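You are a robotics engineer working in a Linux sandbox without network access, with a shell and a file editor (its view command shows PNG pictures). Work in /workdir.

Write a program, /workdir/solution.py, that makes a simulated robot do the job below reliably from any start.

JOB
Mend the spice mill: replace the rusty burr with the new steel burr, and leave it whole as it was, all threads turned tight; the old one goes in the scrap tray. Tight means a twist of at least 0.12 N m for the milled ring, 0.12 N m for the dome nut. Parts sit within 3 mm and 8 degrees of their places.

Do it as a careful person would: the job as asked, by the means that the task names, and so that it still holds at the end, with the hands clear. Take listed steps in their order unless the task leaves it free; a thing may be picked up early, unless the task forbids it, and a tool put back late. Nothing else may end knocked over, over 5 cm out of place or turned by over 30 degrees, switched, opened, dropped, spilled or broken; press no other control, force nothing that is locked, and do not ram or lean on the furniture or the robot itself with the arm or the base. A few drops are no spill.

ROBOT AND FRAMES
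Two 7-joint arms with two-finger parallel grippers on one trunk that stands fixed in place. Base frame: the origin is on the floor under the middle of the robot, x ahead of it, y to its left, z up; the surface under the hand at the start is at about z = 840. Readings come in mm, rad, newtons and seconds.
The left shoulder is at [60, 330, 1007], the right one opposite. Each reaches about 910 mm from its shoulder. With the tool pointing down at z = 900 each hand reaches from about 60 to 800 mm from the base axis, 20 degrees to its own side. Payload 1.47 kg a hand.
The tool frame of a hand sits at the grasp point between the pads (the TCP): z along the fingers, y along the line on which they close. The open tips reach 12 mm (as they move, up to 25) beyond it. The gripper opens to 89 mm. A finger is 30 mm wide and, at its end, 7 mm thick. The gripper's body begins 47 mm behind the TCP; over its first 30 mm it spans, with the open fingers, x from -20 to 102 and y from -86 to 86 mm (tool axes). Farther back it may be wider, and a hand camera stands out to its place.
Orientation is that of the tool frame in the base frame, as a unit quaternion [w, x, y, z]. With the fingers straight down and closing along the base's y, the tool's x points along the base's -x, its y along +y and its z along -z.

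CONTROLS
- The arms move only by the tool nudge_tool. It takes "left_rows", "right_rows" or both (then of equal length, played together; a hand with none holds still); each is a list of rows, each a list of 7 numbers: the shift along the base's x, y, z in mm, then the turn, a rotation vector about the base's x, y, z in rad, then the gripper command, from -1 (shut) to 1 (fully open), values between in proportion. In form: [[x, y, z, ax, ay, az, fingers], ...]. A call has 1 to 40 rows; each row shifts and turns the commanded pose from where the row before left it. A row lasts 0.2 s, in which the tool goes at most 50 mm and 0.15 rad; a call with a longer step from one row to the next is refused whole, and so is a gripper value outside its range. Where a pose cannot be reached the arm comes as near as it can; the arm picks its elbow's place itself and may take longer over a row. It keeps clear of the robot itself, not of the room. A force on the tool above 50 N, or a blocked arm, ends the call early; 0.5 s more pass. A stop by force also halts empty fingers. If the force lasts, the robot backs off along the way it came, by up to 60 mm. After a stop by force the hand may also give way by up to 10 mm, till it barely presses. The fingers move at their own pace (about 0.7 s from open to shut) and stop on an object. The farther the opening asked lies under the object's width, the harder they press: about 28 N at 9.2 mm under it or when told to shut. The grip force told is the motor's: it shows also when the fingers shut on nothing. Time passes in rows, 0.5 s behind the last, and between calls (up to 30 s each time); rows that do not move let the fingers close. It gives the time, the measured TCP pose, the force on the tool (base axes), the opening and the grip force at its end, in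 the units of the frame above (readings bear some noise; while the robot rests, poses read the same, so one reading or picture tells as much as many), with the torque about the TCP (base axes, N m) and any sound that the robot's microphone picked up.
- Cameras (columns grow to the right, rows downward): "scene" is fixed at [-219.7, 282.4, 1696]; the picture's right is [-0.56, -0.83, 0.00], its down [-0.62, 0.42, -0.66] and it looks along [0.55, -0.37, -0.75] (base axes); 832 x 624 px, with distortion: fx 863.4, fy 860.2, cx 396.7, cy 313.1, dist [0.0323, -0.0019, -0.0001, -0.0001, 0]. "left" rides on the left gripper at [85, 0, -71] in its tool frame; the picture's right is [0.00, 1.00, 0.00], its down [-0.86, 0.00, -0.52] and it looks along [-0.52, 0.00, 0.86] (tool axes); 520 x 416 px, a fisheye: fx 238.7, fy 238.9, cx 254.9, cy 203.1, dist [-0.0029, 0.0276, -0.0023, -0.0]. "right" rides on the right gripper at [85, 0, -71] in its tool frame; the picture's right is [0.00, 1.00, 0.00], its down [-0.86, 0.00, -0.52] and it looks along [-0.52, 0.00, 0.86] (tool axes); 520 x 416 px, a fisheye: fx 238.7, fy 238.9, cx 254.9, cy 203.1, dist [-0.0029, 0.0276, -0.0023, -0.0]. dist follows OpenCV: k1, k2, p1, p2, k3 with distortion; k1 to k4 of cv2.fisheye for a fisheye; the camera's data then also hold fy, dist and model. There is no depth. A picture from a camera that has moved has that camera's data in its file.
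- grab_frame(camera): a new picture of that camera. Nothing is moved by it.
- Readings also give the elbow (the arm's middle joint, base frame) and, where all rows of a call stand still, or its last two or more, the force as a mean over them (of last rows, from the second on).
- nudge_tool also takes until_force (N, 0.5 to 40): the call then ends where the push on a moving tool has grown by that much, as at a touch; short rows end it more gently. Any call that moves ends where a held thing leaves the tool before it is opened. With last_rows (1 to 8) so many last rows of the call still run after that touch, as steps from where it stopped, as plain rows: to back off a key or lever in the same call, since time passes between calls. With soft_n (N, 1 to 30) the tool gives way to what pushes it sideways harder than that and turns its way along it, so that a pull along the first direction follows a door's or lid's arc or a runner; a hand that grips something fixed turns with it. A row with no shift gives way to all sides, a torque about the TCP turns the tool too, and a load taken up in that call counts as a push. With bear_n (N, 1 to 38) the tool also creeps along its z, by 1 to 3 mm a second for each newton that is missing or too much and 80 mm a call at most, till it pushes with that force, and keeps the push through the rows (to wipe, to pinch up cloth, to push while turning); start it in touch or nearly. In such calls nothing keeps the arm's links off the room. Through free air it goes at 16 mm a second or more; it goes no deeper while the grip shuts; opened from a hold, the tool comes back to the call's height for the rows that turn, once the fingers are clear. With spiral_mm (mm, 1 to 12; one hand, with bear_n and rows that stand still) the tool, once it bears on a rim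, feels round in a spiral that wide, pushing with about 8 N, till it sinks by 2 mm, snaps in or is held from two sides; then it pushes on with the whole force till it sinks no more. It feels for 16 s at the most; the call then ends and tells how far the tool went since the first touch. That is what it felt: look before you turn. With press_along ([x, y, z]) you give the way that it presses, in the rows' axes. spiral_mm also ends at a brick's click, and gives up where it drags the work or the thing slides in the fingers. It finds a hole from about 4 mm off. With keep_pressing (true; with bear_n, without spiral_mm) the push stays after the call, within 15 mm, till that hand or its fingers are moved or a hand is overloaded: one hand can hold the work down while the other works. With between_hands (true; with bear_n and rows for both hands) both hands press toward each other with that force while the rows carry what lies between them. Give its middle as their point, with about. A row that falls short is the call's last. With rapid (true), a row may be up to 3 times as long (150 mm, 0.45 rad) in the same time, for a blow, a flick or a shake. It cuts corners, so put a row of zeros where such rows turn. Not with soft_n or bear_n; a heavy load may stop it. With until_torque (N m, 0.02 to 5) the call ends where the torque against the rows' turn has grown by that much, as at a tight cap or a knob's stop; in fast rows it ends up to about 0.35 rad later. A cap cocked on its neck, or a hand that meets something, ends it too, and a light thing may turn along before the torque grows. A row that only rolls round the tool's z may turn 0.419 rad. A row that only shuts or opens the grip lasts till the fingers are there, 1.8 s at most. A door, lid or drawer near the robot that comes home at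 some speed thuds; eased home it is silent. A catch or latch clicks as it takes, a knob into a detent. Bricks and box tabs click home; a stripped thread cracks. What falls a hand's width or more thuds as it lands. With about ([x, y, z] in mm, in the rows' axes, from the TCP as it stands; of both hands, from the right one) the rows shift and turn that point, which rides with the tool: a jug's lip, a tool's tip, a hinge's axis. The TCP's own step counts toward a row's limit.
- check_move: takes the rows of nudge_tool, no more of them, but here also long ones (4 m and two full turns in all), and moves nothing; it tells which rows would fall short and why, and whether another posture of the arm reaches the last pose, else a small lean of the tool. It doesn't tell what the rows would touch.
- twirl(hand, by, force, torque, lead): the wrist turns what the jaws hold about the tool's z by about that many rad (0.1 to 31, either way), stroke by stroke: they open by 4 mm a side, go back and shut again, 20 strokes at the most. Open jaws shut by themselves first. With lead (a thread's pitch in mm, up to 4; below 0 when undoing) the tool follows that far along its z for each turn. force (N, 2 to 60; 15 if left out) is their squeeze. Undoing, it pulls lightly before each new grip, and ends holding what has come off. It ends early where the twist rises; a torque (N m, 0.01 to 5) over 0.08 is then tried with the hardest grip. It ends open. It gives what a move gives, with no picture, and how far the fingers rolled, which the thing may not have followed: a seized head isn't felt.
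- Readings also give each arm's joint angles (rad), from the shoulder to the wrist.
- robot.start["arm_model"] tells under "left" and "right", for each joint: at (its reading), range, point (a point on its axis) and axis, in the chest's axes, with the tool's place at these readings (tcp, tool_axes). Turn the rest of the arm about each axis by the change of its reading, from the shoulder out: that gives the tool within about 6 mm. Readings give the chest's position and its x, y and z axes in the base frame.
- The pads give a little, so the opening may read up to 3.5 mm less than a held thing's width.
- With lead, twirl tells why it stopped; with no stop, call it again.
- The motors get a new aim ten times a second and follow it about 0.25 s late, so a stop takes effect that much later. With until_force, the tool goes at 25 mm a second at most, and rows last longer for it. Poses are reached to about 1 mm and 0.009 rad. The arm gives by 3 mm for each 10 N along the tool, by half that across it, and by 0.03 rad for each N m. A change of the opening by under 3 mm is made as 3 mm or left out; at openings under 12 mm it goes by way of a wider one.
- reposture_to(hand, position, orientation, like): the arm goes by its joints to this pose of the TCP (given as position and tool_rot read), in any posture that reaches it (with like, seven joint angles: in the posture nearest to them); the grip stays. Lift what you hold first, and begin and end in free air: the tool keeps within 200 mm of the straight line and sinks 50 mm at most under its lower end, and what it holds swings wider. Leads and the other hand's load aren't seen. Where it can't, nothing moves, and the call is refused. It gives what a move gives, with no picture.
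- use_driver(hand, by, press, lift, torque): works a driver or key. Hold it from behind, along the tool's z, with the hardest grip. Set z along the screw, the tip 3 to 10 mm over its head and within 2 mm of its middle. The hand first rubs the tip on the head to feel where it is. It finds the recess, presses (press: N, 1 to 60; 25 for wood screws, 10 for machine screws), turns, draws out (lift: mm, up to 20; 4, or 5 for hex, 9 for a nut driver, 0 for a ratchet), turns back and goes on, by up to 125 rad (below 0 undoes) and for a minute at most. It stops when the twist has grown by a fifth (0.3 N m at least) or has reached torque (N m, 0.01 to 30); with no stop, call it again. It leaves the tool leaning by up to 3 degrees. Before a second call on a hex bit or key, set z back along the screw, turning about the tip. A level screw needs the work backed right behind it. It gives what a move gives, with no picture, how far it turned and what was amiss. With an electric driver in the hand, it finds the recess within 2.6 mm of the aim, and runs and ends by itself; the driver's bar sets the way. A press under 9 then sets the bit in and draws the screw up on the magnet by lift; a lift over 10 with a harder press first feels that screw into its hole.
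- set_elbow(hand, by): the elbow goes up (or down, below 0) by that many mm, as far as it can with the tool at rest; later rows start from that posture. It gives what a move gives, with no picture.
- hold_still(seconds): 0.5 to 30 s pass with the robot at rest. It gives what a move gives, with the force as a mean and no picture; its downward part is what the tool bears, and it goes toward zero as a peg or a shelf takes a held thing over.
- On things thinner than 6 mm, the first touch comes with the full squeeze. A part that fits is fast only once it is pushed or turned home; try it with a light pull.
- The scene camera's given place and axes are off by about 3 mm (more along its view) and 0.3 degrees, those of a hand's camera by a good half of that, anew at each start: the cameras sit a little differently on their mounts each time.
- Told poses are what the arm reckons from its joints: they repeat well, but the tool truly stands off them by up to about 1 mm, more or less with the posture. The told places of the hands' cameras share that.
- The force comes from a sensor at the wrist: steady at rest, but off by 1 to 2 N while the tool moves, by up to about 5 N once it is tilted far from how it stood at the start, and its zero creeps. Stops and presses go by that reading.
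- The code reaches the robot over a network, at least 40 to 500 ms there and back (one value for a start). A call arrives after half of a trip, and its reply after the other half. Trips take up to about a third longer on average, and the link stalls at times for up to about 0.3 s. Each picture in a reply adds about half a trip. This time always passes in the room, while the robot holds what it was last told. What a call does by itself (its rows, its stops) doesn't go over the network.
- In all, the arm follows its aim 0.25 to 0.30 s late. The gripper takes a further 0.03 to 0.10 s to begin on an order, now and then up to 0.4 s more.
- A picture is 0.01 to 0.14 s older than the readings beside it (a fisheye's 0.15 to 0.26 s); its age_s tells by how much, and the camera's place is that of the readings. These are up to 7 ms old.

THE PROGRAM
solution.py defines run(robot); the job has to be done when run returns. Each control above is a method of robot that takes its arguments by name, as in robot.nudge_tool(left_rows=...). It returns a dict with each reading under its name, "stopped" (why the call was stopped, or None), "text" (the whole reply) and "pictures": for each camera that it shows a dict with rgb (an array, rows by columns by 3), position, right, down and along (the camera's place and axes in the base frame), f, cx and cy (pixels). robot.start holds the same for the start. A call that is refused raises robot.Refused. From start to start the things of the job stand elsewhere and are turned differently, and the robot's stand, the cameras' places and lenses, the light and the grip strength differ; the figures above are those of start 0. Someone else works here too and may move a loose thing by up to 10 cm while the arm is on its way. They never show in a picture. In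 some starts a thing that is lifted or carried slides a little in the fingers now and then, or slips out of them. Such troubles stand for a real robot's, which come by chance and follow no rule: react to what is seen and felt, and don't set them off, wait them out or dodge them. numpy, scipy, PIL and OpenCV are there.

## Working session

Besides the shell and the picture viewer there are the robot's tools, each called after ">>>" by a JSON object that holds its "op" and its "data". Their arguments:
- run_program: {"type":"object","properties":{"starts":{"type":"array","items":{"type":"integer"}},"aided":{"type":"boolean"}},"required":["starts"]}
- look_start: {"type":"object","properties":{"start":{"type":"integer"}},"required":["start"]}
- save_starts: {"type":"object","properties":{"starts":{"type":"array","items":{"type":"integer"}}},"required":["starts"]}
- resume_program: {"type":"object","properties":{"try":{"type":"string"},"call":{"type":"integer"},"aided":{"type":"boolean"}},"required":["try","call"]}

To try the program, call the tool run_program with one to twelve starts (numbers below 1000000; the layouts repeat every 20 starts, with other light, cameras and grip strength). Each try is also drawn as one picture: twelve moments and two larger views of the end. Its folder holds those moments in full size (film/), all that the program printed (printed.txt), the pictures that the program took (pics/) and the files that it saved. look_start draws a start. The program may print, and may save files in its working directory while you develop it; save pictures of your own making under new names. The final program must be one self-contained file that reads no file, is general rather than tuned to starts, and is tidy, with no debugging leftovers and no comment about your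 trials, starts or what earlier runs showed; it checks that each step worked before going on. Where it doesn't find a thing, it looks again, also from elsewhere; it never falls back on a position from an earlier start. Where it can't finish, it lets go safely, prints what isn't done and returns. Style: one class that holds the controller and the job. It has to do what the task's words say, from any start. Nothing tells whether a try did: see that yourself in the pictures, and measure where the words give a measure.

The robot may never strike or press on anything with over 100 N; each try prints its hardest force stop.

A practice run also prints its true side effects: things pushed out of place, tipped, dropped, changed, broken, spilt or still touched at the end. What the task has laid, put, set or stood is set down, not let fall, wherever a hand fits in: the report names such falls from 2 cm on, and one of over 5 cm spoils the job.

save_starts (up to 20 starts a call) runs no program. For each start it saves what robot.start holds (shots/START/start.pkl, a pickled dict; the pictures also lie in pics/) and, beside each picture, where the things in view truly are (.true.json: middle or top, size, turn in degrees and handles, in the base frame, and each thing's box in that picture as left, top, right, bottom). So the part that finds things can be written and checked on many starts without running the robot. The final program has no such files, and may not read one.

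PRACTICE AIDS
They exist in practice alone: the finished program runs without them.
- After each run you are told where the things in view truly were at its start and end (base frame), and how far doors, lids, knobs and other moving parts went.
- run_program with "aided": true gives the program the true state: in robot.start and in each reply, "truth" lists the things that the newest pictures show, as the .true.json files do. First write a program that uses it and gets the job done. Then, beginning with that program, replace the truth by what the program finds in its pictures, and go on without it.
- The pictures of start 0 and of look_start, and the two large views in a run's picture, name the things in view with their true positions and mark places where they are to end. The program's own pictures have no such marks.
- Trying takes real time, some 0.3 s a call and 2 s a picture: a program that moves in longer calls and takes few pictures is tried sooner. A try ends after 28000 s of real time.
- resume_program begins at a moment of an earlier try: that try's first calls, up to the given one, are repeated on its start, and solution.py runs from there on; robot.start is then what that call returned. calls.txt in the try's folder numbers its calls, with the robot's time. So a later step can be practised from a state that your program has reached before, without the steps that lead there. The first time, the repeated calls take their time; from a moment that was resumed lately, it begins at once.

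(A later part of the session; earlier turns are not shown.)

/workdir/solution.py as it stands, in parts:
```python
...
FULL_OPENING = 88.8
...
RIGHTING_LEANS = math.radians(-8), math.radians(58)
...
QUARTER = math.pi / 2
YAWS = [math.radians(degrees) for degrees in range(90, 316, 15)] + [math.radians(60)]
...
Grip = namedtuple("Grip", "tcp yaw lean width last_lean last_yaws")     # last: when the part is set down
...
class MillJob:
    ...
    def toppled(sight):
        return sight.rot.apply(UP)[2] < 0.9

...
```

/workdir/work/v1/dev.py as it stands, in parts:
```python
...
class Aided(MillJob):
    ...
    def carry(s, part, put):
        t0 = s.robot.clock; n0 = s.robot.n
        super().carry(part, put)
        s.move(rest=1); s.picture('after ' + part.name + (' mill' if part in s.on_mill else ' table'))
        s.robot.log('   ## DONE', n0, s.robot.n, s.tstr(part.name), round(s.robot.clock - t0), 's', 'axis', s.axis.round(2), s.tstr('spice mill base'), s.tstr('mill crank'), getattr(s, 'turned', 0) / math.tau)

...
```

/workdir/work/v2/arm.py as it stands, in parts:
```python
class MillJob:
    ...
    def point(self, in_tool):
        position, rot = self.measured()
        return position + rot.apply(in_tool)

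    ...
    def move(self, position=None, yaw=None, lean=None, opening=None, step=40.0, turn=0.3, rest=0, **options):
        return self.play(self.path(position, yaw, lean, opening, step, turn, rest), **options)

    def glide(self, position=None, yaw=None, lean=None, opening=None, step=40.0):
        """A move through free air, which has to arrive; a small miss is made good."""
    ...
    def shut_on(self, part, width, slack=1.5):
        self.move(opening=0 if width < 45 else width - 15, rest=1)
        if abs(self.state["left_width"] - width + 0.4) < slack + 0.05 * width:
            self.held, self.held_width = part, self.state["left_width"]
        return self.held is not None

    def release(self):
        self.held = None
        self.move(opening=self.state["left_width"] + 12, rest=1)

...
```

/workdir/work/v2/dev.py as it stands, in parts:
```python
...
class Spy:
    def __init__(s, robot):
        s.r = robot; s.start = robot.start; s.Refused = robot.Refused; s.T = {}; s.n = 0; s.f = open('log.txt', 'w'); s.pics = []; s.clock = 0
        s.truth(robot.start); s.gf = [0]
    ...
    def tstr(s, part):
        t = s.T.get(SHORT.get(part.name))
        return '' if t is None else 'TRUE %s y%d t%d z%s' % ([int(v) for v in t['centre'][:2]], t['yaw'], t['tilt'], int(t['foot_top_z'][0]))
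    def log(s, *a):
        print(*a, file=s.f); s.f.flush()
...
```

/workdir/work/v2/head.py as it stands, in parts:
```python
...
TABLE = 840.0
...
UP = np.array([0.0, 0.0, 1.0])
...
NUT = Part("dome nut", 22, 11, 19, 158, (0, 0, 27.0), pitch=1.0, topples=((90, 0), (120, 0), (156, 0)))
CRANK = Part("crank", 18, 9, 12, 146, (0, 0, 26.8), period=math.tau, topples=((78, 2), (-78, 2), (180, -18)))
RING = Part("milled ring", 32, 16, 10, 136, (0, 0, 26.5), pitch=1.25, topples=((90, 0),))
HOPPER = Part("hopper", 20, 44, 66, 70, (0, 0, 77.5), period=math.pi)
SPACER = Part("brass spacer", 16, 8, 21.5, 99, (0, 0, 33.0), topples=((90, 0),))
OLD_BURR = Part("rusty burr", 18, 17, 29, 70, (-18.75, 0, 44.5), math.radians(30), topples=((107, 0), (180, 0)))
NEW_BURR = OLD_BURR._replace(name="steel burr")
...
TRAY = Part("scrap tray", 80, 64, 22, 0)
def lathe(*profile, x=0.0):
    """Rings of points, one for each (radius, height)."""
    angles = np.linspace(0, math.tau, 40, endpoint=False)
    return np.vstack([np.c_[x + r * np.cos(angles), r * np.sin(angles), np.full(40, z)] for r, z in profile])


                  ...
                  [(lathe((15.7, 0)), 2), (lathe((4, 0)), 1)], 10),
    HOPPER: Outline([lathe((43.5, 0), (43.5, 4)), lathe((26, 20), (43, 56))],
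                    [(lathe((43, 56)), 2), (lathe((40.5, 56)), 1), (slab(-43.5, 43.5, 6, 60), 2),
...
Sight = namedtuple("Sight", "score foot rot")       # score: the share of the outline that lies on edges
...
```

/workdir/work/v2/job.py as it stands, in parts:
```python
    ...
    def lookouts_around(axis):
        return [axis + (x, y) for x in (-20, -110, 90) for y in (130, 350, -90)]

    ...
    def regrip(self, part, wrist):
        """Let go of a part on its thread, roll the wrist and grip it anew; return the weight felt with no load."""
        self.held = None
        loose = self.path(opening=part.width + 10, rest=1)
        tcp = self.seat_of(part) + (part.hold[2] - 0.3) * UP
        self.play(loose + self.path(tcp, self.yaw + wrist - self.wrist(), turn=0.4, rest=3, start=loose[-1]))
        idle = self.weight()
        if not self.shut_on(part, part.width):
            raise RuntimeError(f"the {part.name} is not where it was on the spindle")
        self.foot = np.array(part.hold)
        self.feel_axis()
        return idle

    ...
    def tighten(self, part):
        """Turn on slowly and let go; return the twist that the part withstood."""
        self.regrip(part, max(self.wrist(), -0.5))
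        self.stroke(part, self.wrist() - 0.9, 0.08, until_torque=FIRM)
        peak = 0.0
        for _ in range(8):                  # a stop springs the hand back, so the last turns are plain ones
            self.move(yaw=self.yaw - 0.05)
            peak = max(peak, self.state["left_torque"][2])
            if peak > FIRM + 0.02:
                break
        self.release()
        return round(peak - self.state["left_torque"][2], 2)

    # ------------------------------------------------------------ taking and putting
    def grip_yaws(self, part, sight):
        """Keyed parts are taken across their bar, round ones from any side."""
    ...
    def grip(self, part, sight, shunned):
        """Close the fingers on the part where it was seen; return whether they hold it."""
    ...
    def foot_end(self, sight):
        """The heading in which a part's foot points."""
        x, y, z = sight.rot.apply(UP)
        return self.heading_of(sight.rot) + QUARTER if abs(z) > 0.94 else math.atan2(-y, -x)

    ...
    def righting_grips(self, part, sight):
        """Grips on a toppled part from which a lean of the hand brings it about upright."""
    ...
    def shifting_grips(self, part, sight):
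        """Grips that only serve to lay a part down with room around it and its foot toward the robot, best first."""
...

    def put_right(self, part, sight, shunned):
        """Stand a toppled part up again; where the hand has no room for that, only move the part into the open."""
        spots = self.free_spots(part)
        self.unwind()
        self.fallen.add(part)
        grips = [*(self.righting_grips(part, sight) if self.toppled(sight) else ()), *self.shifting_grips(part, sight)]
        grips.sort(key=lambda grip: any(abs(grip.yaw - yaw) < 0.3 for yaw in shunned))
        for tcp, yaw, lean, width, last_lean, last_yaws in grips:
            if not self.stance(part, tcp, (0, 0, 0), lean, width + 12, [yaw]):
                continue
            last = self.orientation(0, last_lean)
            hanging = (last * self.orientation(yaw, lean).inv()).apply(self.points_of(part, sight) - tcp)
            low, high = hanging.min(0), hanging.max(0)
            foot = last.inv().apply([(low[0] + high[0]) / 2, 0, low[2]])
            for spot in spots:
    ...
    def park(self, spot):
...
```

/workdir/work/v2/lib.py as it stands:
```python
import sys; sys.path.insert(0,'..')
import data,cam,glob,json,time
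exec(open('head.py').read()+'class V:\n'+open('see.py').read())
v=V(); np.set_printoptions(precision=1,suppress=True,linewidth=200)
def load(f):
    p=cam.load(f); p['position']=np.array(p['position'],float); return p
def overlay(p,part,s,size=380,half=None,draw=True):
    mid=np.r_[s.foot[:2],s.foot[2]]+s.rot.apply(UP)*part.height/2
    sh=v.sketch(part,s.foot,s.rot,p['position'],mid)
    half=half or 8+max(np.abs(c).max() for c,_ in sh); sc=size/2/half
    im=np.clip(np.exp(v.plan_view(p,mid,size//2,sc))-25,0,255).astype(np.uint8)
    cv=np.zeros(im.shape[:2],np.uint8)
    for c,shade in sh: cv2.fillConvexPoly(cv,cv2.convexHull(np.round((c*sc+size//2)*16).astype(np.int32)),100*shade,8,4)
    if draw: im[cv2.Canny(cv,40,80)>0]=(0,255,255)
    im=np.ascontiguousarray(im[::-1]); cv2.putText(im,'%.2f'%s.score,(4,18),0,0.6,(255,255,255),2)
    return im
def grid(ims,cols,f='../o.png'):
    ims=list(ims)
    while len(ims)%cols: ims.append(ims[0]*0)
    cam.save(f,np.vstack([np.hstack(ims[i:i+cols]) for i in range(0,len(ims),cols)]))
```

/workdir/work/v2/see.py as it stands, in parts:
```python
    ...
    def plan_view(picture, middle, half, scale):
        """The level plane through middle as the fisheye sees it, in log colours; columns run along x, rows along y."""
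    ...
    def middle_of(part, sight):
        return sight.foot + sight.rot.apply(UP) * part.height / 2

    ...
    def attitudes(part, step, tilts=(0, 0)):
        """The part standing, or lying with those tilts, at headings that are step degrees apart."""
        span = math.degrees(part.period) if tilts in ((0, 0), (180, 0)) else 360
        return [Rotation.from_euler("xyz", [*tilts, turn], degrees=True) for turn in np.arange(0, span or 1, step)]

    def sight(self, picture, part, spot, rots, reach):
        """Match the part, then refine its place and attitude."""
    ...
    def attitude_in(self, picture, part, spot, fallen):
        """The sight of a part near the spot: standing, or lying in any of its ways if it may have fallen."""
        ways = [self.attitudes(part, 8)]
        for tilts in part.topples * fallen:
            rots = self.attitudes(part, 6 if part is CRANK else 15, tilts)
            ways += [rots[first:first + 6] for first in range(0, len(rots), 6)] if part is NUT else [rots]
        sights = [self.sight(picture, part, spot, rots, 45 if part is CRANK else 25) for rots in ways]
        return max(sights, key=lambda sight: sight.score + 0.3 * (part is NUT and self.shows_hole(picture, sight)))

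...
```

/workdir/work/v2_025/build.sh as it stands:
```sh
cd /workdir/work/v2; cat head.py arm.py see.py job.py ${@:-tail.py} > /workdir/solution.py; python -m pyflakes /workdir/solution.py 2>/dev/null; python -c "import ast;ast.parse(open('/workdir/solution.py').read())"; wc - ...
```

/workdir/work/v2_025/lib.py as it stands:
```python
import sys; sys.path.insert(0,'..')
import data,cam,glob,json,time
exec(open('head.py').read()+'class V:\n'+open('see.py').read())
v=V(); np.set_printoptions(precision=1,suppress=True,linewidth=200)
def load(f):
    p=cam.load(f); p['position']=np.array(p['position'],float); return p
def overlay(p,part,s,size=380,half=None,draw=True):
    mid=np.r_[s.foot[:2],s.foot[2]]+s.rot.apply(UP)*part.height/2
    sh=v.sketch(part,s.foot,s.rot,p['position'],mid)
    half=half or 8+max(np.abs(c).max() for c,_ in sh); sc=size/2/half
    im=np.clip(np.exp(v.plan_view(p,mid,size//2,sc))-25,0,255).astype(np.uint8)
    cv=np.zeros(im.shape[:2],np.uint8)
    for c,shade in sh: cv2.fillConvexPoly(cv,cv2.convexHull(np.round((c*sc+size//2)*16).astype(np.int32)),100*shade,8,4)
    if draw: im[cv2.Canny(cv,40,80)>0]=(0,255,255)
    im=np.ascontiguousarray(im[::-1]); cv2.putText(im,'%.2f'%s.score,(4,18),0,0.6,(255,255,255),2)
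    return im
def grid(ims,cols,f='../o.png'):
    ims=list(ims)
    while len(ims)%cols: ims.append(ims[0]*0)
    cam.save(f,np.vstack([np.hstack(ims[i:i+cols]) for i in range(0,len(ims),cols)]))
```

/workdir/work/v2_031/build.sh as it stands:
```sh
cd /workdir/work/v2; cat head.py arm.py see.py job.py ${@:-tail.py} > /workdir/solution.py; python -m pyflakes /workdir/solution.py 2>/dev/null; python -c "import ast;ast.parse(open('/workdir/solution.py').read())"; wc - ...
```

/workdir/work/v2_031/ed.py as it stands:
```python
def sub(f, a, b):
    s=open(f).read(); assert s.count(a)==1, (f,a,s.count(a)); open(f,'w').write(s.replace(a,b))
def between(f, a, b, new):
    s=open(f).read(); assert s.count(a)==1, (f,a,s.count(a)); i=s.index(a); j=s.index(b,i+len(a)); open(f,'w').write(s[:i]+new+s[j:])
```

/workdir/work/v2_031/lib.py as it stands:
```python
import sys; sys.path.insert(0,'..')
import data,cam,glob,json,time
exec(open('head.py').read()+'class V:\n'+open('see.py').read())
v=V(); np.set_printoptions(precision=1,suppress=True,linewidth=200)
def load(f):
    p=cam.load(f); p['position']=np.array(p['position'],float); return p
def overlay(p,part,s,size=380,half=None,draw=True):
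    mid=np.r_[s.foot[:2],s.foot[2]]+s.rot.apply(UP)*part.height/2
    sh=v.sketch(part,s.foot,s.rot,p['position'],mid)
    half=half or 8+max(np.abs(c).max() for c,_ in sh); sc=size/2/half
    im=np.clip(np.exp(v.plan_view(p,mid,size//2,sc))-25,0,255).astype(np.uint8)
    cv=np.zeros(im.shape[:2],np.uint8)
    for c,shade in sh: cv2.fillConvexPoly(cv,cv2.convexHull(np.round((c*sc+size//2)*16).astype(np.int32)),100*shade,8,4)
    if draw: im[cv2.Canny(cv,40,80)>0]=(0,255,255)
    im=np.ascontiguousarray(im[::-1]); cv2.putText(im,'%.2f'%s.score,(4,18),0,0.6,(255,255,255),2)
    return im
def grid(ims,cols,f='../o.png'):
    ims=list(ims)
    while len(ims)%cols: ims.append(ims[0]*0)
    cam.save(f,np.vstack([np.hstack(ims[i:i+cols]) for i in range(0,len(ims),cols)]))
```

```bash
cd /workdir/runs/041_start78/pics; python - <<'E'
import cv2,numpy as np,json
fs=['212','233','239','244','250','256']
ims=[cv2.imread(f+'_left.png') for f in fs]
for f in fs: print(f,json.load(open(f+'_left.json'))['position'])
cv2.imwrite('/workdir/work/o.png',np.vstack([np.hstack(ims[:3]),np.hstack(ims[3:])]))
E
```

```text
212 [451.5, 286.8, 1209.4]
233 [409.0, 376.8, 1106.3]
239 [450.4, 287.4, 1209.9]
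244 [387.4, 461.4, 1106.1]
250 [400.1, 421.2, 1105.8]
256 [394.6, 381.7, 1105.7]
```

View /workdir/work/o.png

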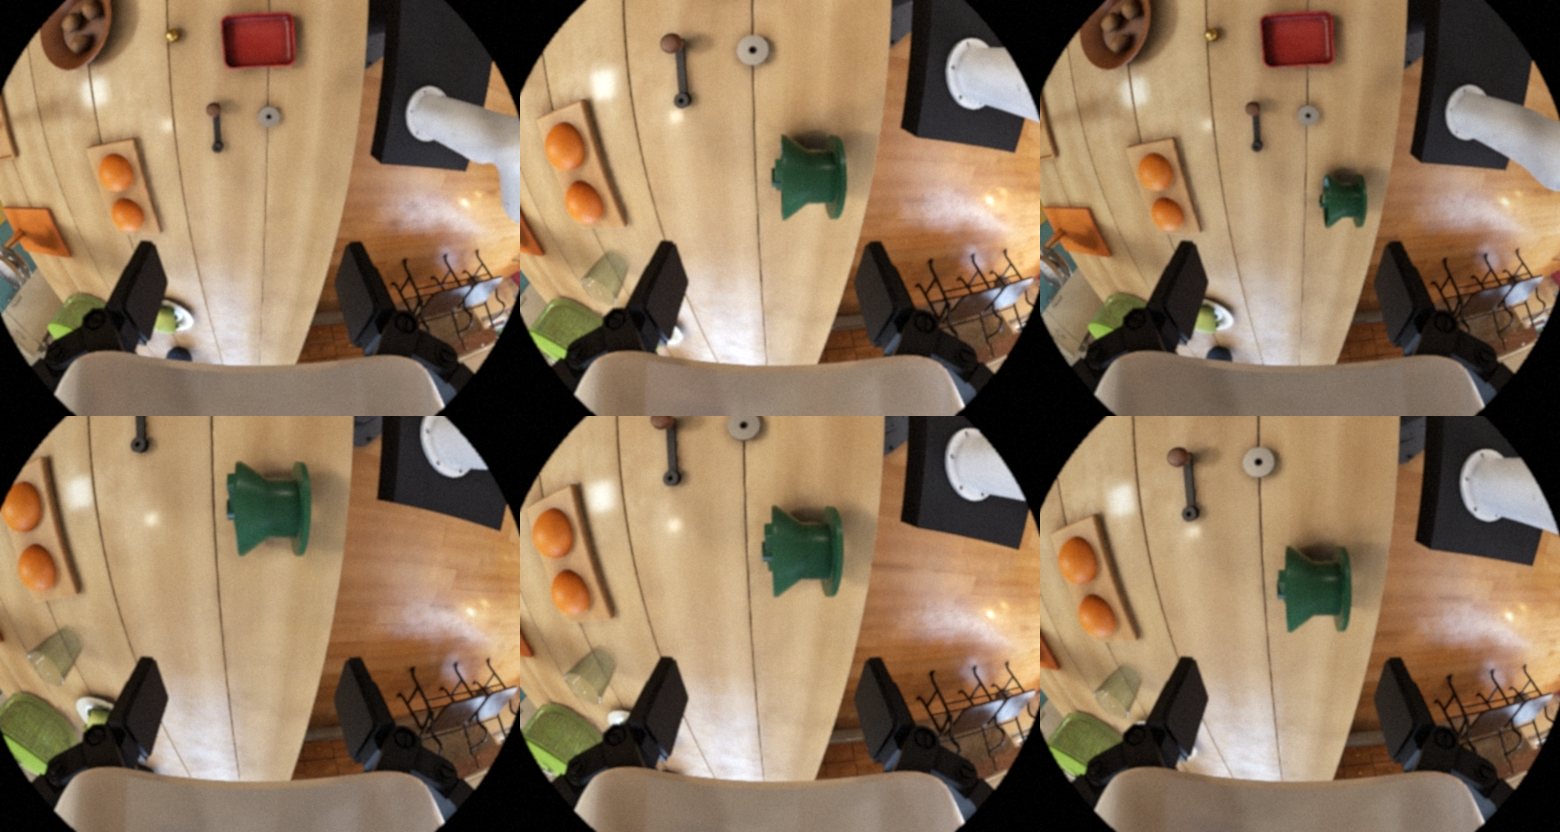

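```bash
cd /workdir/work/v2; grep -h "lift_off<take" ../../runs/040_start50/log.txt | cut -c1-150; cat > t17.py <<'E'
from lib import *
d='/workdir/runs/041_start78/pics/'
ims=[]
for n in ('256','250'):
    p=load(d+n+'_left.png')
    im=np.clip(np.exp(v.plan_view(p,np.array([377,479,883.5]),360,6.0))-25,0,255).astype(np.uint8).copy()
    for k in range(-60,61,10):
        cv2.line(im,(360+6*k,0),(360+6*k,720),(255,255,0) if k else (255,0,0),1); cv2.line(im,(0,360+6*k),(720,360+6*k),(255,255,0) if k else (255,0,0),1)
    ims.append(im)
grid(ims,2)
E
python t17.py; cat short.py | head -60
```

```text
100 192.0 lift_off<take p 420.1 -76.7 1045.2 F -0.6 -0.3 -0.8 tz 0.0 w 17.8 q 1.76 -0.97 
176 361.6 lift_off<take p 420.0 -80.5 1095.2 F -0.4 -0.3 -3.2 tz -0.01 w 19.9 q 1.4 -0.85 
196 394.4 lift_off<take p 419.9 -80.8 1050.4 F -0.3 -0.3 -0.6 tz 0.0 w 16.1 q 1.52 -0.88 
211 426.3 lift_off<take p 420.2 -74.2 1066.4 F -0.4 -0.5 -1.4 tz 0.03 w 17.8 q 1.6 -1.04 
_steps = MillJob.steps
MillJob.steps = lambda s: list(_steps(s))[:1]
```

View /workdir/work/o.png

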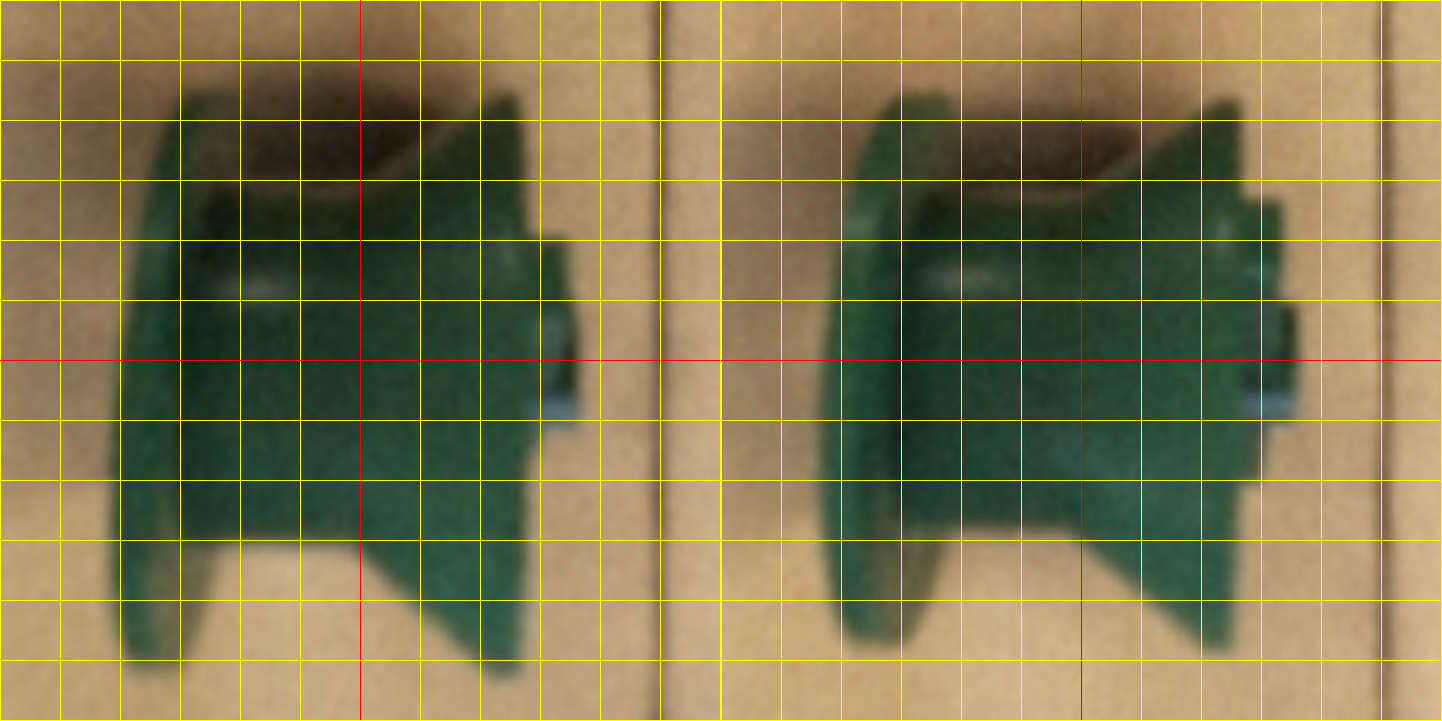

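```bash
cd /workdir/work/v2; cat > t18.py <<'E'
from lib import *
d='/workdir/runs/041_start78/pics/'
ims=[]
for n in ('233','244','250','256'):
    p=load(d+n+'_left.png')
    for spot in ([377,479],[395,520],[410,460]):
        t=time.time(); s=v.attitude_in(p,HOPPER,np.r_[spot,TABLE],True)
        print(n,spot,'%.2f'%s.score,v.middle_of(HOPPER,s),s.rot.apply(UP).round(2).tolist(),'%.1fs'%(time.time()-t))
    ims.append(overlay(p,HOPPER,s))
grid(ims,4)
for f in sorted(glob.glob('/workdir/runs/041_start7[0-4]/pics/0[01]*_left.json'))[::3]:
    c=json.load(open(f))
    if not(1140<c['position'][2]<1155): continue
    xy=np.array(c['position'][:2])+[0,-85*np.sign(c['right'][0])]
    s=v.sight(load(f[:-4]+'png'),HOPPER,np.r_[xy,910],v.attitudes(HOPPER,10),15); print(f[-30:],'%.3f'%s.score,s.foot)
E
python t18.py | tail -8 > a.txt
cat > e.py <<'E'
from ed import *
sub('head.py','(0, 0, 77.5), period=math.pi)','(0, 0, 77.5), period=math.pi, topples=((90, 0),))')
sub('head.py','''[lathe((43.5, 0), (43.5, 4)), lathe((26, 20), (43, 56))],''','''[lathe((43.5, 0), (43.5, 4)), lathe((26.5, 4), (26.5, 33)), lathe((26.5, 33), (43, 53), (43, 56)),
                     lathe((10, 56), (10, 66))],''')
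sub('see.py','45 if part is CRANK else 25','45 if part in (CRANK, HOPPER) else 25')
E
python e.py; python t18.py; cat a.txt
```

```text
233 [377, 479] 0.78 [379.4 479.5 883.3] [1.0, 0.03, -0.01] 1.0s
233 [395, 520] 0.78 [379.4 479.6 883.6] [1.0, 0.01, -0.03] 1.1s
233 [410, 460] 0.78 [379.4 479.6 883.6] [1.0, 0.01, -0.03] 0.8s
244 [377, 479] 0.78 [379.5 478.6 883.5] [1.0, 0.01, 0.0] 0.6s
244 [395, 520] 0.78 [379.5 478.6 883.5] [1.0, 0.01, 0.0] 0.6s
244 [410, 460] 0.78 [379.5 478.6 883.5] [1.0, 0.01, 0.0] 0.6s
250 [377, 479] 0.76 [379.3 479.4 883.5] [1.0, 0.01, 0.0] 0.9s
250 [395, 520] 0.76 [379.3 479.4 883.5] [1.0, 0.01, 0.0] 1.1s
250 [410, 460] 0.76 [379.3 479.4 883.5] [1.0, 0.01, 0.0] 0.8s
256 [377, 479] 0.78 [379.7 479.7 883.5] [1.0, 0.01, 0.0] 1.2s
256 [395, 520] 0.78 [379.7 479.7 883.5] [1.0, 0.01, 0.0] 1.3s
256 [410, 460] 0.78 [379.7 479.7 883.5] [1.0, 0.01, 0.0] 1.2s
041_start70/pics/012_left.json 0.634 [420.5 -83.5 910. ]
041_start71/pics/005_left.json 0.637 [368.3 -83.  910. ]
041_start71/pics/017_left.json 0.671 [368.6 -76.2 910. ]
041_start72/pics/008_left.json 0.657 [372.  -83.7 910. ]
041_start73/pics/014_left.json 0.694 [371.7 -28.1 910. ]
041_start74/pics/005_left.json 0.666 [ 370.6 -180.9  910. ]
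256 [395, 520] 0.23 [381.1 488.1 873. ] [0.0, 0.0, 1.0] 0.6s
256 [410, 460] 0.23 [383.7 462.5 873. ] [0.0, 0.0, 1.0] 0.5s
041_start70/pics/012_left.json 0.634 [420.5 -83.5 910. ]
041_start71/pics/005_left.json 0.637 [368.3 -83.  910. ]
041_start71/pics/017_left.json 0.671 [368.6 -76.2 910. ]
041_start72/pics/008_left.json 0.657 [372.  -83.7 910. ]
041_start73/pics/014_left.json 0.694 [371.7 -28.1 910. ]
041_start74/pics/005_left.json 0.666 [ 370.6 -180.9  910. ]
```

View /workdir/work/o.png

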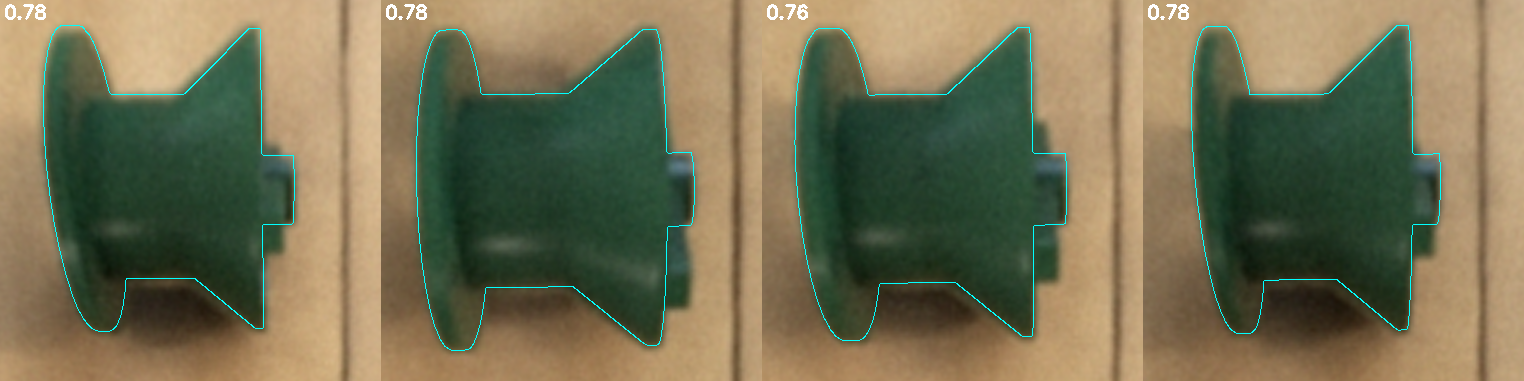

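```bash
cd /workdir/work/v2; cat > e.py <<'E'
from ed import *
sub('job.py','''    def put_right(self''','''    def neck_grips(self, sight):
        """Grips on the neck of the lying hopper: to stand it up, or else to turn its foot to the side first."""
        tcp, yaw = sight.foot + sight.rot.apply([0, 0, 23]) + 8 * UP, self.foot_end(sight) % math.tau
        grips = [Grip(tcp, yaw, 0, 60, RIGHTING_LEANS[1], YAWS),
                 Grip(tcp, (yaw + math.pi) % math.tau, 0, 60, 0, [QUARTER, 3 * QUARTER])]
        return [grip for grip in grips if 0.7 < grip.yaw < 5.6]

    def put_right(self''')
sub('job.py','''        grips = [*(self.righting_grips(part, sight) if self.toppled(sight) else ()), *self.shifting_grips(part, sight)]
''','''        if part is HOPPER:
            grips = self.neck_grips(sight) if self.toppled(sight) else []
        else:
            grips = list(self.righting_grips(part, sight)) if self.toppled(sight) else []
            grips += self.shifting_grips(part, sight)
''')
sub('arm.py','''        self.move(opening=0 if width < 45 else width - 15, rest=1)
''','''        self.move(opening=0 if width < 45 or part is HOPPER else width - 15, rest=1)
''')
sub('arm.py','''        self.held = None
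        self.move(opening=self.state["left_width"] + 12, rest=1)
''','''        self.held, width = None, self.state["left_width"]
        self.move(opening=width + 12 if width < 45 else FULL_OPENING, rest=1)
''')
sub('job.py','''        self.release()
        self.glide(self.aim + 40 * UP, step=20)
''','''        self.release()
        if part is HOPPER and lean:         # its rim comes down between the fingers: draw them out backward
            self.glide(self.point((0, 0, -75)), step=5)
        self.glide(self.aim + 40 * UP, step=20)
''')
E
python e.py; sh build.sh; awk 'length>120{print FILENAME": "FNR}' /workdir/solution.py; ls ../../runs | tail -45 | tr '\n' ' '; for r in 033 034 032; do for d in ../../runs/${r}_*; do echo $d; diff <(sed -n '/^import json, traceback/,$p' $d/solution.py) dev.py | head -50; break; done; done
```

```text
1052 /workdir/solution.py
031_start37 031_start38 031_start39 032_start38 033_start38 034_start33 035_start40 035_start41 035_start42 035_start43 035_start44 035_start45 035_start46 035_start47 035_start48 035_start49 036_start50 036_start51 036_start52 036_start53 036_start54 036_start55 036_start56 036_start57 036_start58 036_start59 037_start50 038_start54 039_start54 040_start41 040_start50 040_start53 040_start54 040_start56 040_start59 041_start70 041_start71 041_start72 041_start73 041_start74 041_start75 041_start76 041_start77 041_start78 041_start79 ../../runs/033_start38
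0a1,2
> 
> 
55c57
<         s.robot.log('   ##', name, *[show(x) for x in a[:3]], '->', show(r), 'axis', s.axis.round(1), s.robot.tstr(part) if part else s.robot.tstr(PLATE), 'shift %s' % s.camera_shift.round(1) if name == 'calibrate' else '')
---
>         s.robot.log('   ##', name, *[show(x) for x in a[:3]], '->', show(r), 'axis', s.axis.round(1), s.robot.tstr(part) if part else s.robot.tstr(PLATE), 'shift %s' % s.camera_shift.round(1) if 'calibrate' in name else '')
58c60,65
< for _n in 'sight scan mill_from_above calibrate inspect find_tray locate free_spots stance grip tighten start_thread thread_onto_spindle set_down carry survey after_slip put_right shifting_grips lift_off news_in'.split():
---
> _tmp = MillJob.take_measured_pose
> def _take(s):
>     if sys._getframe(1).f_code.co_name == 'glide': s.robot.log('   ## RESYNC', (s.measured()[0] - s.aim).round(1)); print('resync', s.robot.n, end='; ')
>     _tmp(s)
> MillJob.take_measured_pose = _take
> for _n in 'sight scan mill_from_above calibrate calibrate_height inspect find_tray locate free_spots stance grip tighten start_thread thread_onto_spindle set_down carry survey after_slip put_right shifting_grips lift_off news_in'.split():
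67,80d73
< 
< def run(robot):
<     spy = Spy(robot); job = MillJob(spy)
<     job.axis = job.axis_seen = np.array([469.1, 20.]); job.camera_shift = np.array([-2.4, -0.7, 0]); del job.on_mill[NUT]
<     job.headings = {HOPPER: QUARTER, CRANK: -QUARTER}
<     for p, x, y, h in ((NUT, 552, 90, 0), (NEW_BURR, 345.2, 45.7, 0), (TRAY, 443.6, 238.2, 3.7)):
<         job.loose[p] = Sight(1, np.array([x, y, TABLE]), Rotation.from_euler('z', h, degrees=True))
<     job.fallen.add(NUT)
<     job.posture = [1.185, -0.398, -0.457, 1.682, -0.176, 1.813, -2.426]; job.lookouts = job.lookouts_around(job.axis)
<     job.deadline = spy.clock + 350
<     try:
<         job.carry(NUT, lambda: print('took', spy.tstr(NUT), end=' ') or job.park(np.r_[389, 340, TABLE]))
<     except Exception as e:
<         print('FAIL', repr(e), spy.tstr(NUT), end=''); spy.log(traceback.format_exc())
../../runs/034_start33
0a1,2
> 
> 
55c57
<         s.robot.log('   ##', name, *[show(x) for x in a[:3]], '->', show(r), 'axis', s.axis.round(1), s.robot.tstr(part) if part else s.robot.tstr(PLATE), 'shift %s' % s.camera_shift.round(1) if name == 'calibrate' else '')
---
>         s.robot.log('   ##', name, *[show(x) for x in a[:3]], '->', show(r), 'axis', s.axis.round(1), s.robot.tstr(part) if part else s.robot.tstr(PLATE), 'shift %s' % s.camera_shift.round(1) if 'calibrate' in name else '')
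58c60,65
< for _n in 'sight scan mill_from_above calibrate inspect find_tray locate free_spots stance grip tighten start_thread thread_onto_spindle set_down carry survey after_slip put_right shifting_grips lift_off news_in'.split():
---
> _tmp = MillJob.take_measured_pose
> def _take(s):
>     if sys._getframe(1).f_code.co_name == 'glide': s.robot.log('   ## RESYNC', (s.measured()[0] - s.aim).round(1)); print('resync', s.robot.n, end='; ')
>     _tmp(s)
> MillJob.take_measured_pose = _take
> for _n in 'sight scan mill_from_above calibrate calibrate_height inspect find_tray locate free_spots stance grip tighten start_thread thread_onto_spindle set_down carry survey after_slip put_right shifting_grips lift_off news_in'.split():
67,80d73
< 
< def run(robot):
<     spy = Spy(robot); job = MillJob(spy)
<     job.axis = job.axis_seen = np.array([369.7, -30.4]); job.headings = {HOPPER: QUARTER, CRANK: -QUARTER}
<     job.deadline = 1e9
<     def st(): 
<         return '%.2f:%s/%s' % (job.state['left_torque'][2], spy.T['dome nut']['yaw'], spy.T['mill crank']['yaw'])
<     job.regrip(NUT, 1.0); print('idle', st())
<     for i in range(30):
<         job.move(yaw=job.yaw - 0.02); print(st(), end=' ')
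<     print('\nfast')
<     job.regrip(NUT, 1.0); job.move(yaw=job.yaw - 1.5, turn=0.15); print(st())
<     job.held = None; job.move(opening=34, rest=2); print(st())
<     r = spy.twirl(hand='left', by=1.5, force=60, torque=0.2); job.state.update(r); print('twirl', r['text'][-300:], st())
../../runs/032_start38
0a1,2
> 
> 
55c57
<         s.robot.log('   ##', name, *[show(x) for x in a[:3]], '->', show(r), 'axis', s.axis.round(1), s.robot.tstr(part) if part else s.robot.tstr(PLATE), 'shift %s' % s.camera_shift.round(1) if name == 'calibrate' else '')
---
>         s.robot.log('   ##', name, *[show(x) for x in a[:3]], '->', show(r), 'axis', s.axis.round(1), s.robot.tstr(part) if part else s.robot.tstr(PLATE), 'shift %s' % s.camera_shift.round(1) if 'calibrate' in name else '')
58c60,65
< for _n in 'sight scan mill_from_above calibrate inspect find_tray locate free_spots stance grip tighten start_thread thread_onto_spindle set_down carry survey after_slip put_right shifting_grips lift_off news_in'.split():
---
> _tmp = MillJob.take_measured_pose
> def _take(s):
>     if sys._getframe(1).f_code.co_name == 'glide': s.robot.log('   ## RESYNC', (s.measured()[0] - s.aim).round(1)); print('resync', s.robot.n, end='; ')
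>     _tmp(s)
> MillJob.take_measured_pose = _take
> for _n in 'sight scan mill_from_above calibrate calibrate_height inspect find_tray locate free_spots stance grip tighten start_thread thread_onto_spindle set_down carry survey after_slip put_right shifting_grips lift_off news_in'.split():
67,80d73
< 
< def run(robot):
<     spy = Spy(robot); job = MillJob(spy)
<     job.axis = job.axis_seen = np.array([469.1, 20.]); job.camera_shift = np.array([-2.4, -0.7, 0]); del job.on_mill[NUT]
<     job.headings = {HOPPER: QUARTER, CRANK: -QUARTER}
<     for p, x, y, h in ((NUT, 552, 90, 0), (NEW_BURR, 345.2, 45.7, 0), (TRAY, 443.6, 238.2, 3.7)):
<         job.loose[p] = Sight(1, np.array([x, y, TABLE]), Rotation.from_euler('z', h, degrees=True))
<     job.fallen.add(NUT)
<     job.posture = [1.185, -0.398, -0.457, 1.682, -0.176, 1.813, -2.426]; job.lookouts = job.lookouts_around(job.axis)
<     job.deadline = spy.clock + 350
<     try:
<         job.carry(NUT, lambda: print('took', spy.tstr(NUT), end=' ') or job.park(np.r_[389, 340, TABLE]))
<     except Exception as e:
<         print('FAIL', repr(e), spy.tstr(NUT), end=''); spy.log(traceback.format_exc())
```

```bash
cd /workdir/work/v2; cat > h1.py <<'E'

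def setup(robot):
    spy = Spy(robot); job = MillJob.__new__(MillJob)
    st = dict(robot.start); st.setdefault('arm_model', {'left': {'point': [[60, 330, 0]]}}); spy.start = st; job.__init__(spy)
    job.axis = job.axis_seen = np.array([470., 20.]); job.camera_shift = np.array([-1., 0, 0]); job.on_mill = {OLD_BURR: 0., SPACER: 0.}
    job.headings = {HOPPER: QUARTER, CRANK: -QUARTER}
    for p, x, y, h in ((NUT, 570, 221, 0), (NEW_BURR, 347, 45, 0), (TRAY, 446, 238, 3.7), (RING, 429, 352, 0), (CRANK, 509, 400, -89), (HOPPER, 410, 465, 90)):
        job.loose[p] = Sight(1, np.array([x, y, TABLE]), Rotation.from_euler('z', h, degrees=True))
    job.fallen.add(HOPPER)
    job.posture = [1.185, -0.398, -0.457, 1.682, -0.176, 1.813, -2.426]; job.lookouts = job.lookouts_around(job.axis)
    job.deadline = job.state['clock'] + 500
    class FV(dict):
        pass
    return spy, job

def run(robot):
    spy, job = setup(robot)
    rel = job.release
    def release():
        if job.lean > 0.5: spy.grab_frame(camera='left'); print('before', spy.tstr(HOPPER))
        rel()
        if job.lean > 0.5: spy.grab_frame(camera='left'); print('open', spy.tstr(HOPPER))
    job.release = release
    try:
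        job.carry(HOPPER, lambda: print('took', spy.tstr(HOPPER), end=' ') or job.park(np.r_[420, 480, TABLE]))
        print('END', spy.tstr(HOPPER))
    except Exception as e:
        print('FAIL', repr(e), spy.tstr(HOPPER), end=''); spy.log(traceback.format_exc())
E
sh build.sh dev.py h1.py
```

```text
1149 /workdir/solution.py
```

>>> {"op": "resume_program", "data": {"try": "041_start78", "call": 193, "aided": true}}

```text
start 78: the program ran to its end; ended at 497 s after 59 calls; force stops 0; side effects: none; picture: runs/042_start78/film.png
truly, at the start (base frame, mm): new steel burr middle [347.0, 45.0, 854.0], turned 140.0 degrees; brass spacer middle [470.0, 20.0, 950.0], turned -90.0 degrees; mill hopper middle [470.0, 20.0, 943.0], turned -90.0 degrees; mill crank middle [470.0, -12.0, 1002.0], turned -90.0 degrees; milled ring middle [470.0, 20.0, 981.0], turned -90.0 degrees; dome nut middle [470.0, 20.0, 1007.0], turned -90.0 degrees; rusty burr middle [470.0, 20.0, 924.0], turned -90.0 degrees; scrap top [446.0, 238.0, 844.0], turned 4.0 degrees; scrap tray middle [446.0, 238.0, 851.0], turned 4.0 degrees; spice mill base middle [470.0, 20.0, 923.0], turned -90.0 degrees; spice mill leaflet middle [420.0, -275.0, 840.0], turned -90.0 degrees; walnut middle [702.0, 152.0, 857.0], turned -166.0 degrees; walnut middle [730.0, 204.0, 857.0], turned 86.0 degrees; nut bowl middle [730.0, 170.0, 859.0], turned 90.0 degrees
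truly, at the end (base frame, mm): new steel burr middle [347.0, 45.0, 854.0], turned 140.0 degrees; brass spacer middle [470.0, 20.0, 950.0], turned -90.0 degrees; mill hopper middle [418.0, 482.0, 873.0], turned 147.0 degrees; mill crank middle [509.0, 368.0, 856.0], turned -89.0 degrees; milled ring middle [429.0, 352.0, 845.0], turned 135.0 degrees; dome nut middle [570.0, 221.0, 850.0], turned 36.0 degrees; rusty burr middle [470.0, 20.0, 924.0], turned -90.0 degrees; scrap top [446.0, 238.0, 844.0], turned 4.0 degrees; scrap tray middle [446.0, 238.0, 851.0], turned 4.0 degrees; orange half middle [700.0, 525.0, 871.0], turned 90.0 degrees; orange half middle [700.0, 435.0, 871.0], turned 90.0 degrees; fruit board middle [700.0, 480.0, 847.0], turned 94.0 degrees; walnut middle [730.0, 204.0, 857.0], turned 86.0 degrees; walnut middle [702.0, 152.0, 857.0], turned -166.0 degrees
before TRUE [550, 485] y132 t31 z831
open TRUE [551, 497] y146 t0 z840
took TRUE [551, 500] y147 t0 z860 END TRUE [418, 482] y147 t0 z840
```

```bash
cd /workdir/runs/042_start78; grep -v "## stance" log.txt | cut -c1-190 | head -80; python - <<'E'
import cv2,numpy as np,glob
fs=sorted(glob.glob('pics/*_left.png'))
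print(fs)
ims=[cv2.imread(f) for f in fs[-6:]]
cv2.imwrite('/workdir/work/o.png',np.vstack([np.hstack(ims[:3]),np.hstack(ims[3:])]))
E
```

```text
2 411.2 travel<peer_at p 409.6 465.2 1036.0 F 0.1 -0.2 0.1 tz 0.0 w 88.5 q 1.06 -1.28 
3 412.4 peer_at<inspect p 409.6 465.2 1036.1 F 0.1 -0.2 0.2 tz 0.01 w 88.5 q 1.06 -1.28 
4 412.4 PIC 0 peer_at<inspect<find
6 415.0 rise<travel p 409.7 465.6 1055.1 F -0.3 -0.1 -0.4 tz 0.01 w 88.5 q 1.08 -1.29 
7 416.0 travel<peer_at p 379.1 480.2 1055.2 F -0.2 -0.3 0.5 tz 0.01 w 88.5 q 0.98 -1.32 
8 417.4 travel<peer_at p 378.8 480.6 971.3 F -0.1 -0.2 0.2 tz 0.0 w 88.5 q 0.95 -1.28 
9 418.7 peer_at<inspect p 378.8 480.6 971.2 F -0.1 -0.2 0.2 tz 0.01 w 88.5 q 0.95 -1.28 
10 418.7 PIC 1 peer_at<inspect<find
   ## inspect hopper [410. 465.] False -> S(0.79 [346.7 480.3 883.5] h90.7 t90) axis [470.  20.] TRUE [377, 479] y-89 t90 z822 
   ## locate hopper -> S(0.79 [346.7 480.3 883.5] h-89.3 t90) axis [470.  20.] TRUE [377, 479] y-89 t90 z822 
12 422.1 rise<travel p 379.0 480.1 1055.8 F -0.3 -0.2 0.0 tz 0.0 w 88.5 q 0.98 -1.31 
13 423.7 travel<overviews p 450.1 370.5 1141.1 F 0.0 0.2 0.4 tz 0.0 w 88.5 q 1.28 -1.21 
14 424.9 overviews<free_spots p 449.8 370.1 1140.6 F 0.2 -0.3 -0.2 tz 0.0 w 88.5 q 1.28 -1.21 
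15 424.9 PIC 2 overviews<free_spots<put_right
   ## free_spots hopper -> [[550. 490. 840.] [490. 490. 840.]] axis [470.  20.] TRUE [377, 479] y-89 t90 z822 
18 429.1 travel<put_right p 369.3 481.1 1055.1 F 0.0 -0.3 0.1 tz 0.01 w 72.4 q 0.61 0.03 
19 430.7 travel<put_right p 368.9 481.1 931.0 F -0.1 -0.1 -0.2 tz 0.01 w 72.4 q 0.6 0.05 
20 433.5 put_right<take p 369.1 480.9 891.2 F -0.2 -0.1 0.1 tz 0.0 w 72.4 q 0.63 0.06 
21 435.4 shut_on<put_right p 369.2 480.7 891.9 F -1.4 0.3 2.1 tz 0.0 w 62.6 q 0.64 0.06 
22 436.8 pick_up<put_right p 369.3 480.4 911.5 F -0.2 -0.3 -3.1 tz 0.01 w 62.6 q 0.61 0.05 
23 439.0 rise<travel p 369.4 480.6 1072.6 F -0.2 -0.2 -3.0 tz 0.01 w 62.6 q 0.62 0.02 
24 442.6 travel<set_down p 550.3 498.8 1072.6 F -0.2 -0.1 -2.5 tz 0.04 w 62.3 q 1.74 -1.42 
25 444.8 travel<set_down p 550.0 498.6 918.3 F -0.2 -0.1 -2.4 tz 0.06 w 62.3 q 1.64 -1.57 
26 446.4 set_down<put_right p 550.0 498.2 900.3 F 0.0 -0.1 -2.4 tz 0.03 w 62.3 q 1.64 -1.58 
27 449.3 set_down<put_right p 550.1 498.8 884.4 F 0.4 -0.3 -2.1 tz 0.0 w 62.3 q 1.64 -1.6 stopped in row 10: FORCE
28 449.3 PIC 3 release<set_down<put_right
29 450.9 release<release p 550.4 498.8 884.8 F 0.0 -0.1 0.5 tz 0.03 w 88.9 q 1.65 -1.59 
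30 450.9 PIC 4 release<set_down<put_right
31 455.3 set_down<put_right p 550.0 563.2 923.9 F 0.2 -0.3 0.3 tz 0.0 w 88.9 q 1.75 -1.66 
32 456.5 set_down<put_right p 549.8 563.0 963.9 F 0.0 -0.2 0.3 tz 0.02 w 88.9 q 1.77 -1.62 
   ## set_down [550. 490. 840.] 1.57 1.01 -> True axis [470.  20.] TRUE [470, 20] y-90 t0 z840 
   ## put_right hopper S(0.79 [346.7 480.3 883.5] h-89.3 t90) [] -> None axis [470.  20.] TRUE [550, 497] y147 t0 z840 
34 458.4 rise<travel p 549.8 563.5 1054.6 F -0.1 0.2 0.2 tz 0.03 w 88.9 q 1.88 -1.54 
35 461.6 travel<peer_at p 549.7 490.0 1054.2 F 0.1 -0.3 -0.2 tz 0.0 w 88.9 q 1.7 -1.33 
36 463.4 travel<peer_at p 549.9 489.7 1036.0 F -0.1 -0.1 -0.1 tz 0.0 w 88.9 q 1.68 -1.32 
37 464.7 peer_at<inspect p 550.0 489.8 1036.0 F -0.2 -0.1 -0.1 tz 0.0 w 88.9 q 1.68 -1.32 
38 464.7 PIC 5 peer_at<inspect<find
40 467.5 travel<peer_at p 552.6 498.0 970.3 F -0.2 -0.4 0.0 tz 0.0 w 88.9 q 1.66 -1.3 
41 468.7 peer_at<inspect p 552.5 498.4 970.5 F -0.2 -0.2 0.0 tz 0.0 w 88.9 q 1.66 -1.3 
42 468.7 PIC 6 peer_at<inspect<find
   ## inspect hopper [550.4 489.5] False -> S(0.83 [553.4 497.8 840. ] h147.0 t0) axis [470.  20.] TRUE [550, 497] y147 t0 z840 
   ## locate hopper -> S(0.83 [553.4 497.8 840. ] h147.0 t0) axis [470.  20.] TRUE [550, 497] y147 t0 z840 
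44 472.4 rise<travel p 552.6 498.5 1054.8 F -0.2 0.0 -0.3 tz 0.0 w 88.9 q 1.7 -1.36 
45 473.9 travel<grip p 552.8 499.1 1054.9 F 0.1 0.3 -0.1 tz 0.0 w 33.9 q 1.69 -0.46 
46 475.4 travel<grip p 553.3 498.5 936.3 F -0.1 -0.3 -0.3 tz -0.01 w 33.9 q 1.67 -0.39 
47 476.4 centre<grip p 552.9 498.4 937.3 F -0.2 -0.1 -0.3 tz 0.0 w 33.9 q 1.66 -0.39 
48 477.4 centre<grip p 553.8 497.6 937.5 F -0.1 -0.1 0.0 tz 0.0 w 33.9 q 1.66 -0.39 
49 479.1 grip<take p 554.2 498.2 917.1 F 0.1 0.1 0.1 tz 0.0 w 33.9 q 1.68 -0.37 
50 480.1 centre<grip p 554.1 498.3 917.0 F 0.0 0.0 0.1 tz 0.0 w 33.9 q 1.68 -0.37 
51 481.8 shut_on<grip p 553.5 498.2 916.8 F 0.2 -0.4 0.0 tz 0.01 w 19.9 q 1.67 -0.37 
   ## grip hopper S(0.83 [553.4 497.8 840. ] h147.0 t0) [2.57] -> True axis [470.  20.] TRUE [551, 500] y147 t0 z840 
52 483.2 pick_up<take p 553.7 498.4 936.8 F 0.1 0.0 -3.0 tz -0.01 w 19.9 q 1.66 -0.39 
53 485.5 rise<travel p 553.3 498.3 1102.3 F 0.3 0.0 -3.0 tz 0.0 w 19.9 q 1.76 -0.5 
54 487.5 travel<set_down p 420.0 480.2 1102.1 F 0.0 0.2 -3.1 tz 0.0 w 19.9 q 1.05 -0.41 
55 489.9 travel<set_down p 419.8 480.0 948.0 F 0.0 -0.1 -2.8 tz 0.0 w 19.9 q 1.03 -0.34 
56 491.5 set_down<park p 419.6 480.8 930.0 F -0.2 0.1 -2.9 tz 0.0 w 19.9 q 1.03 -0.34 
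57 494.1 set_down<park p 419.9 480.8 916.7 F -0.5 0.0 -2.3 tz 0.0 w 19.9 q 1.04 -0.33 stopped in row 9: FORCE
58 495.3 release<release p 420.0 480.8 916.7 F -0.1 0.0 0.0 tz 0.01 w 31.5 q 1.04 -0.33 
59 496.5 set_down<park p 419.8 480.9 957.2 F -0.1 0.3 0.1 tz 0.0 w 31.5 q 1.01 -0.36 
   ## set_down [420. 480. 840.] 2.57 0.00 -> True axis [470.  20.] TRUE [470, 20] y-90 t0 z840 
   ## carry hopper . -> None axis [470.  20.] TRUE [418, 482] y147 t0 z840 
['pics/234_left.png', 'pics/241_left.png', 'pics/246_left.png', 'pics/260_left.png', 'pics/262_left.png', 'pics/271_left.png', 'pics/275_left.png']
```

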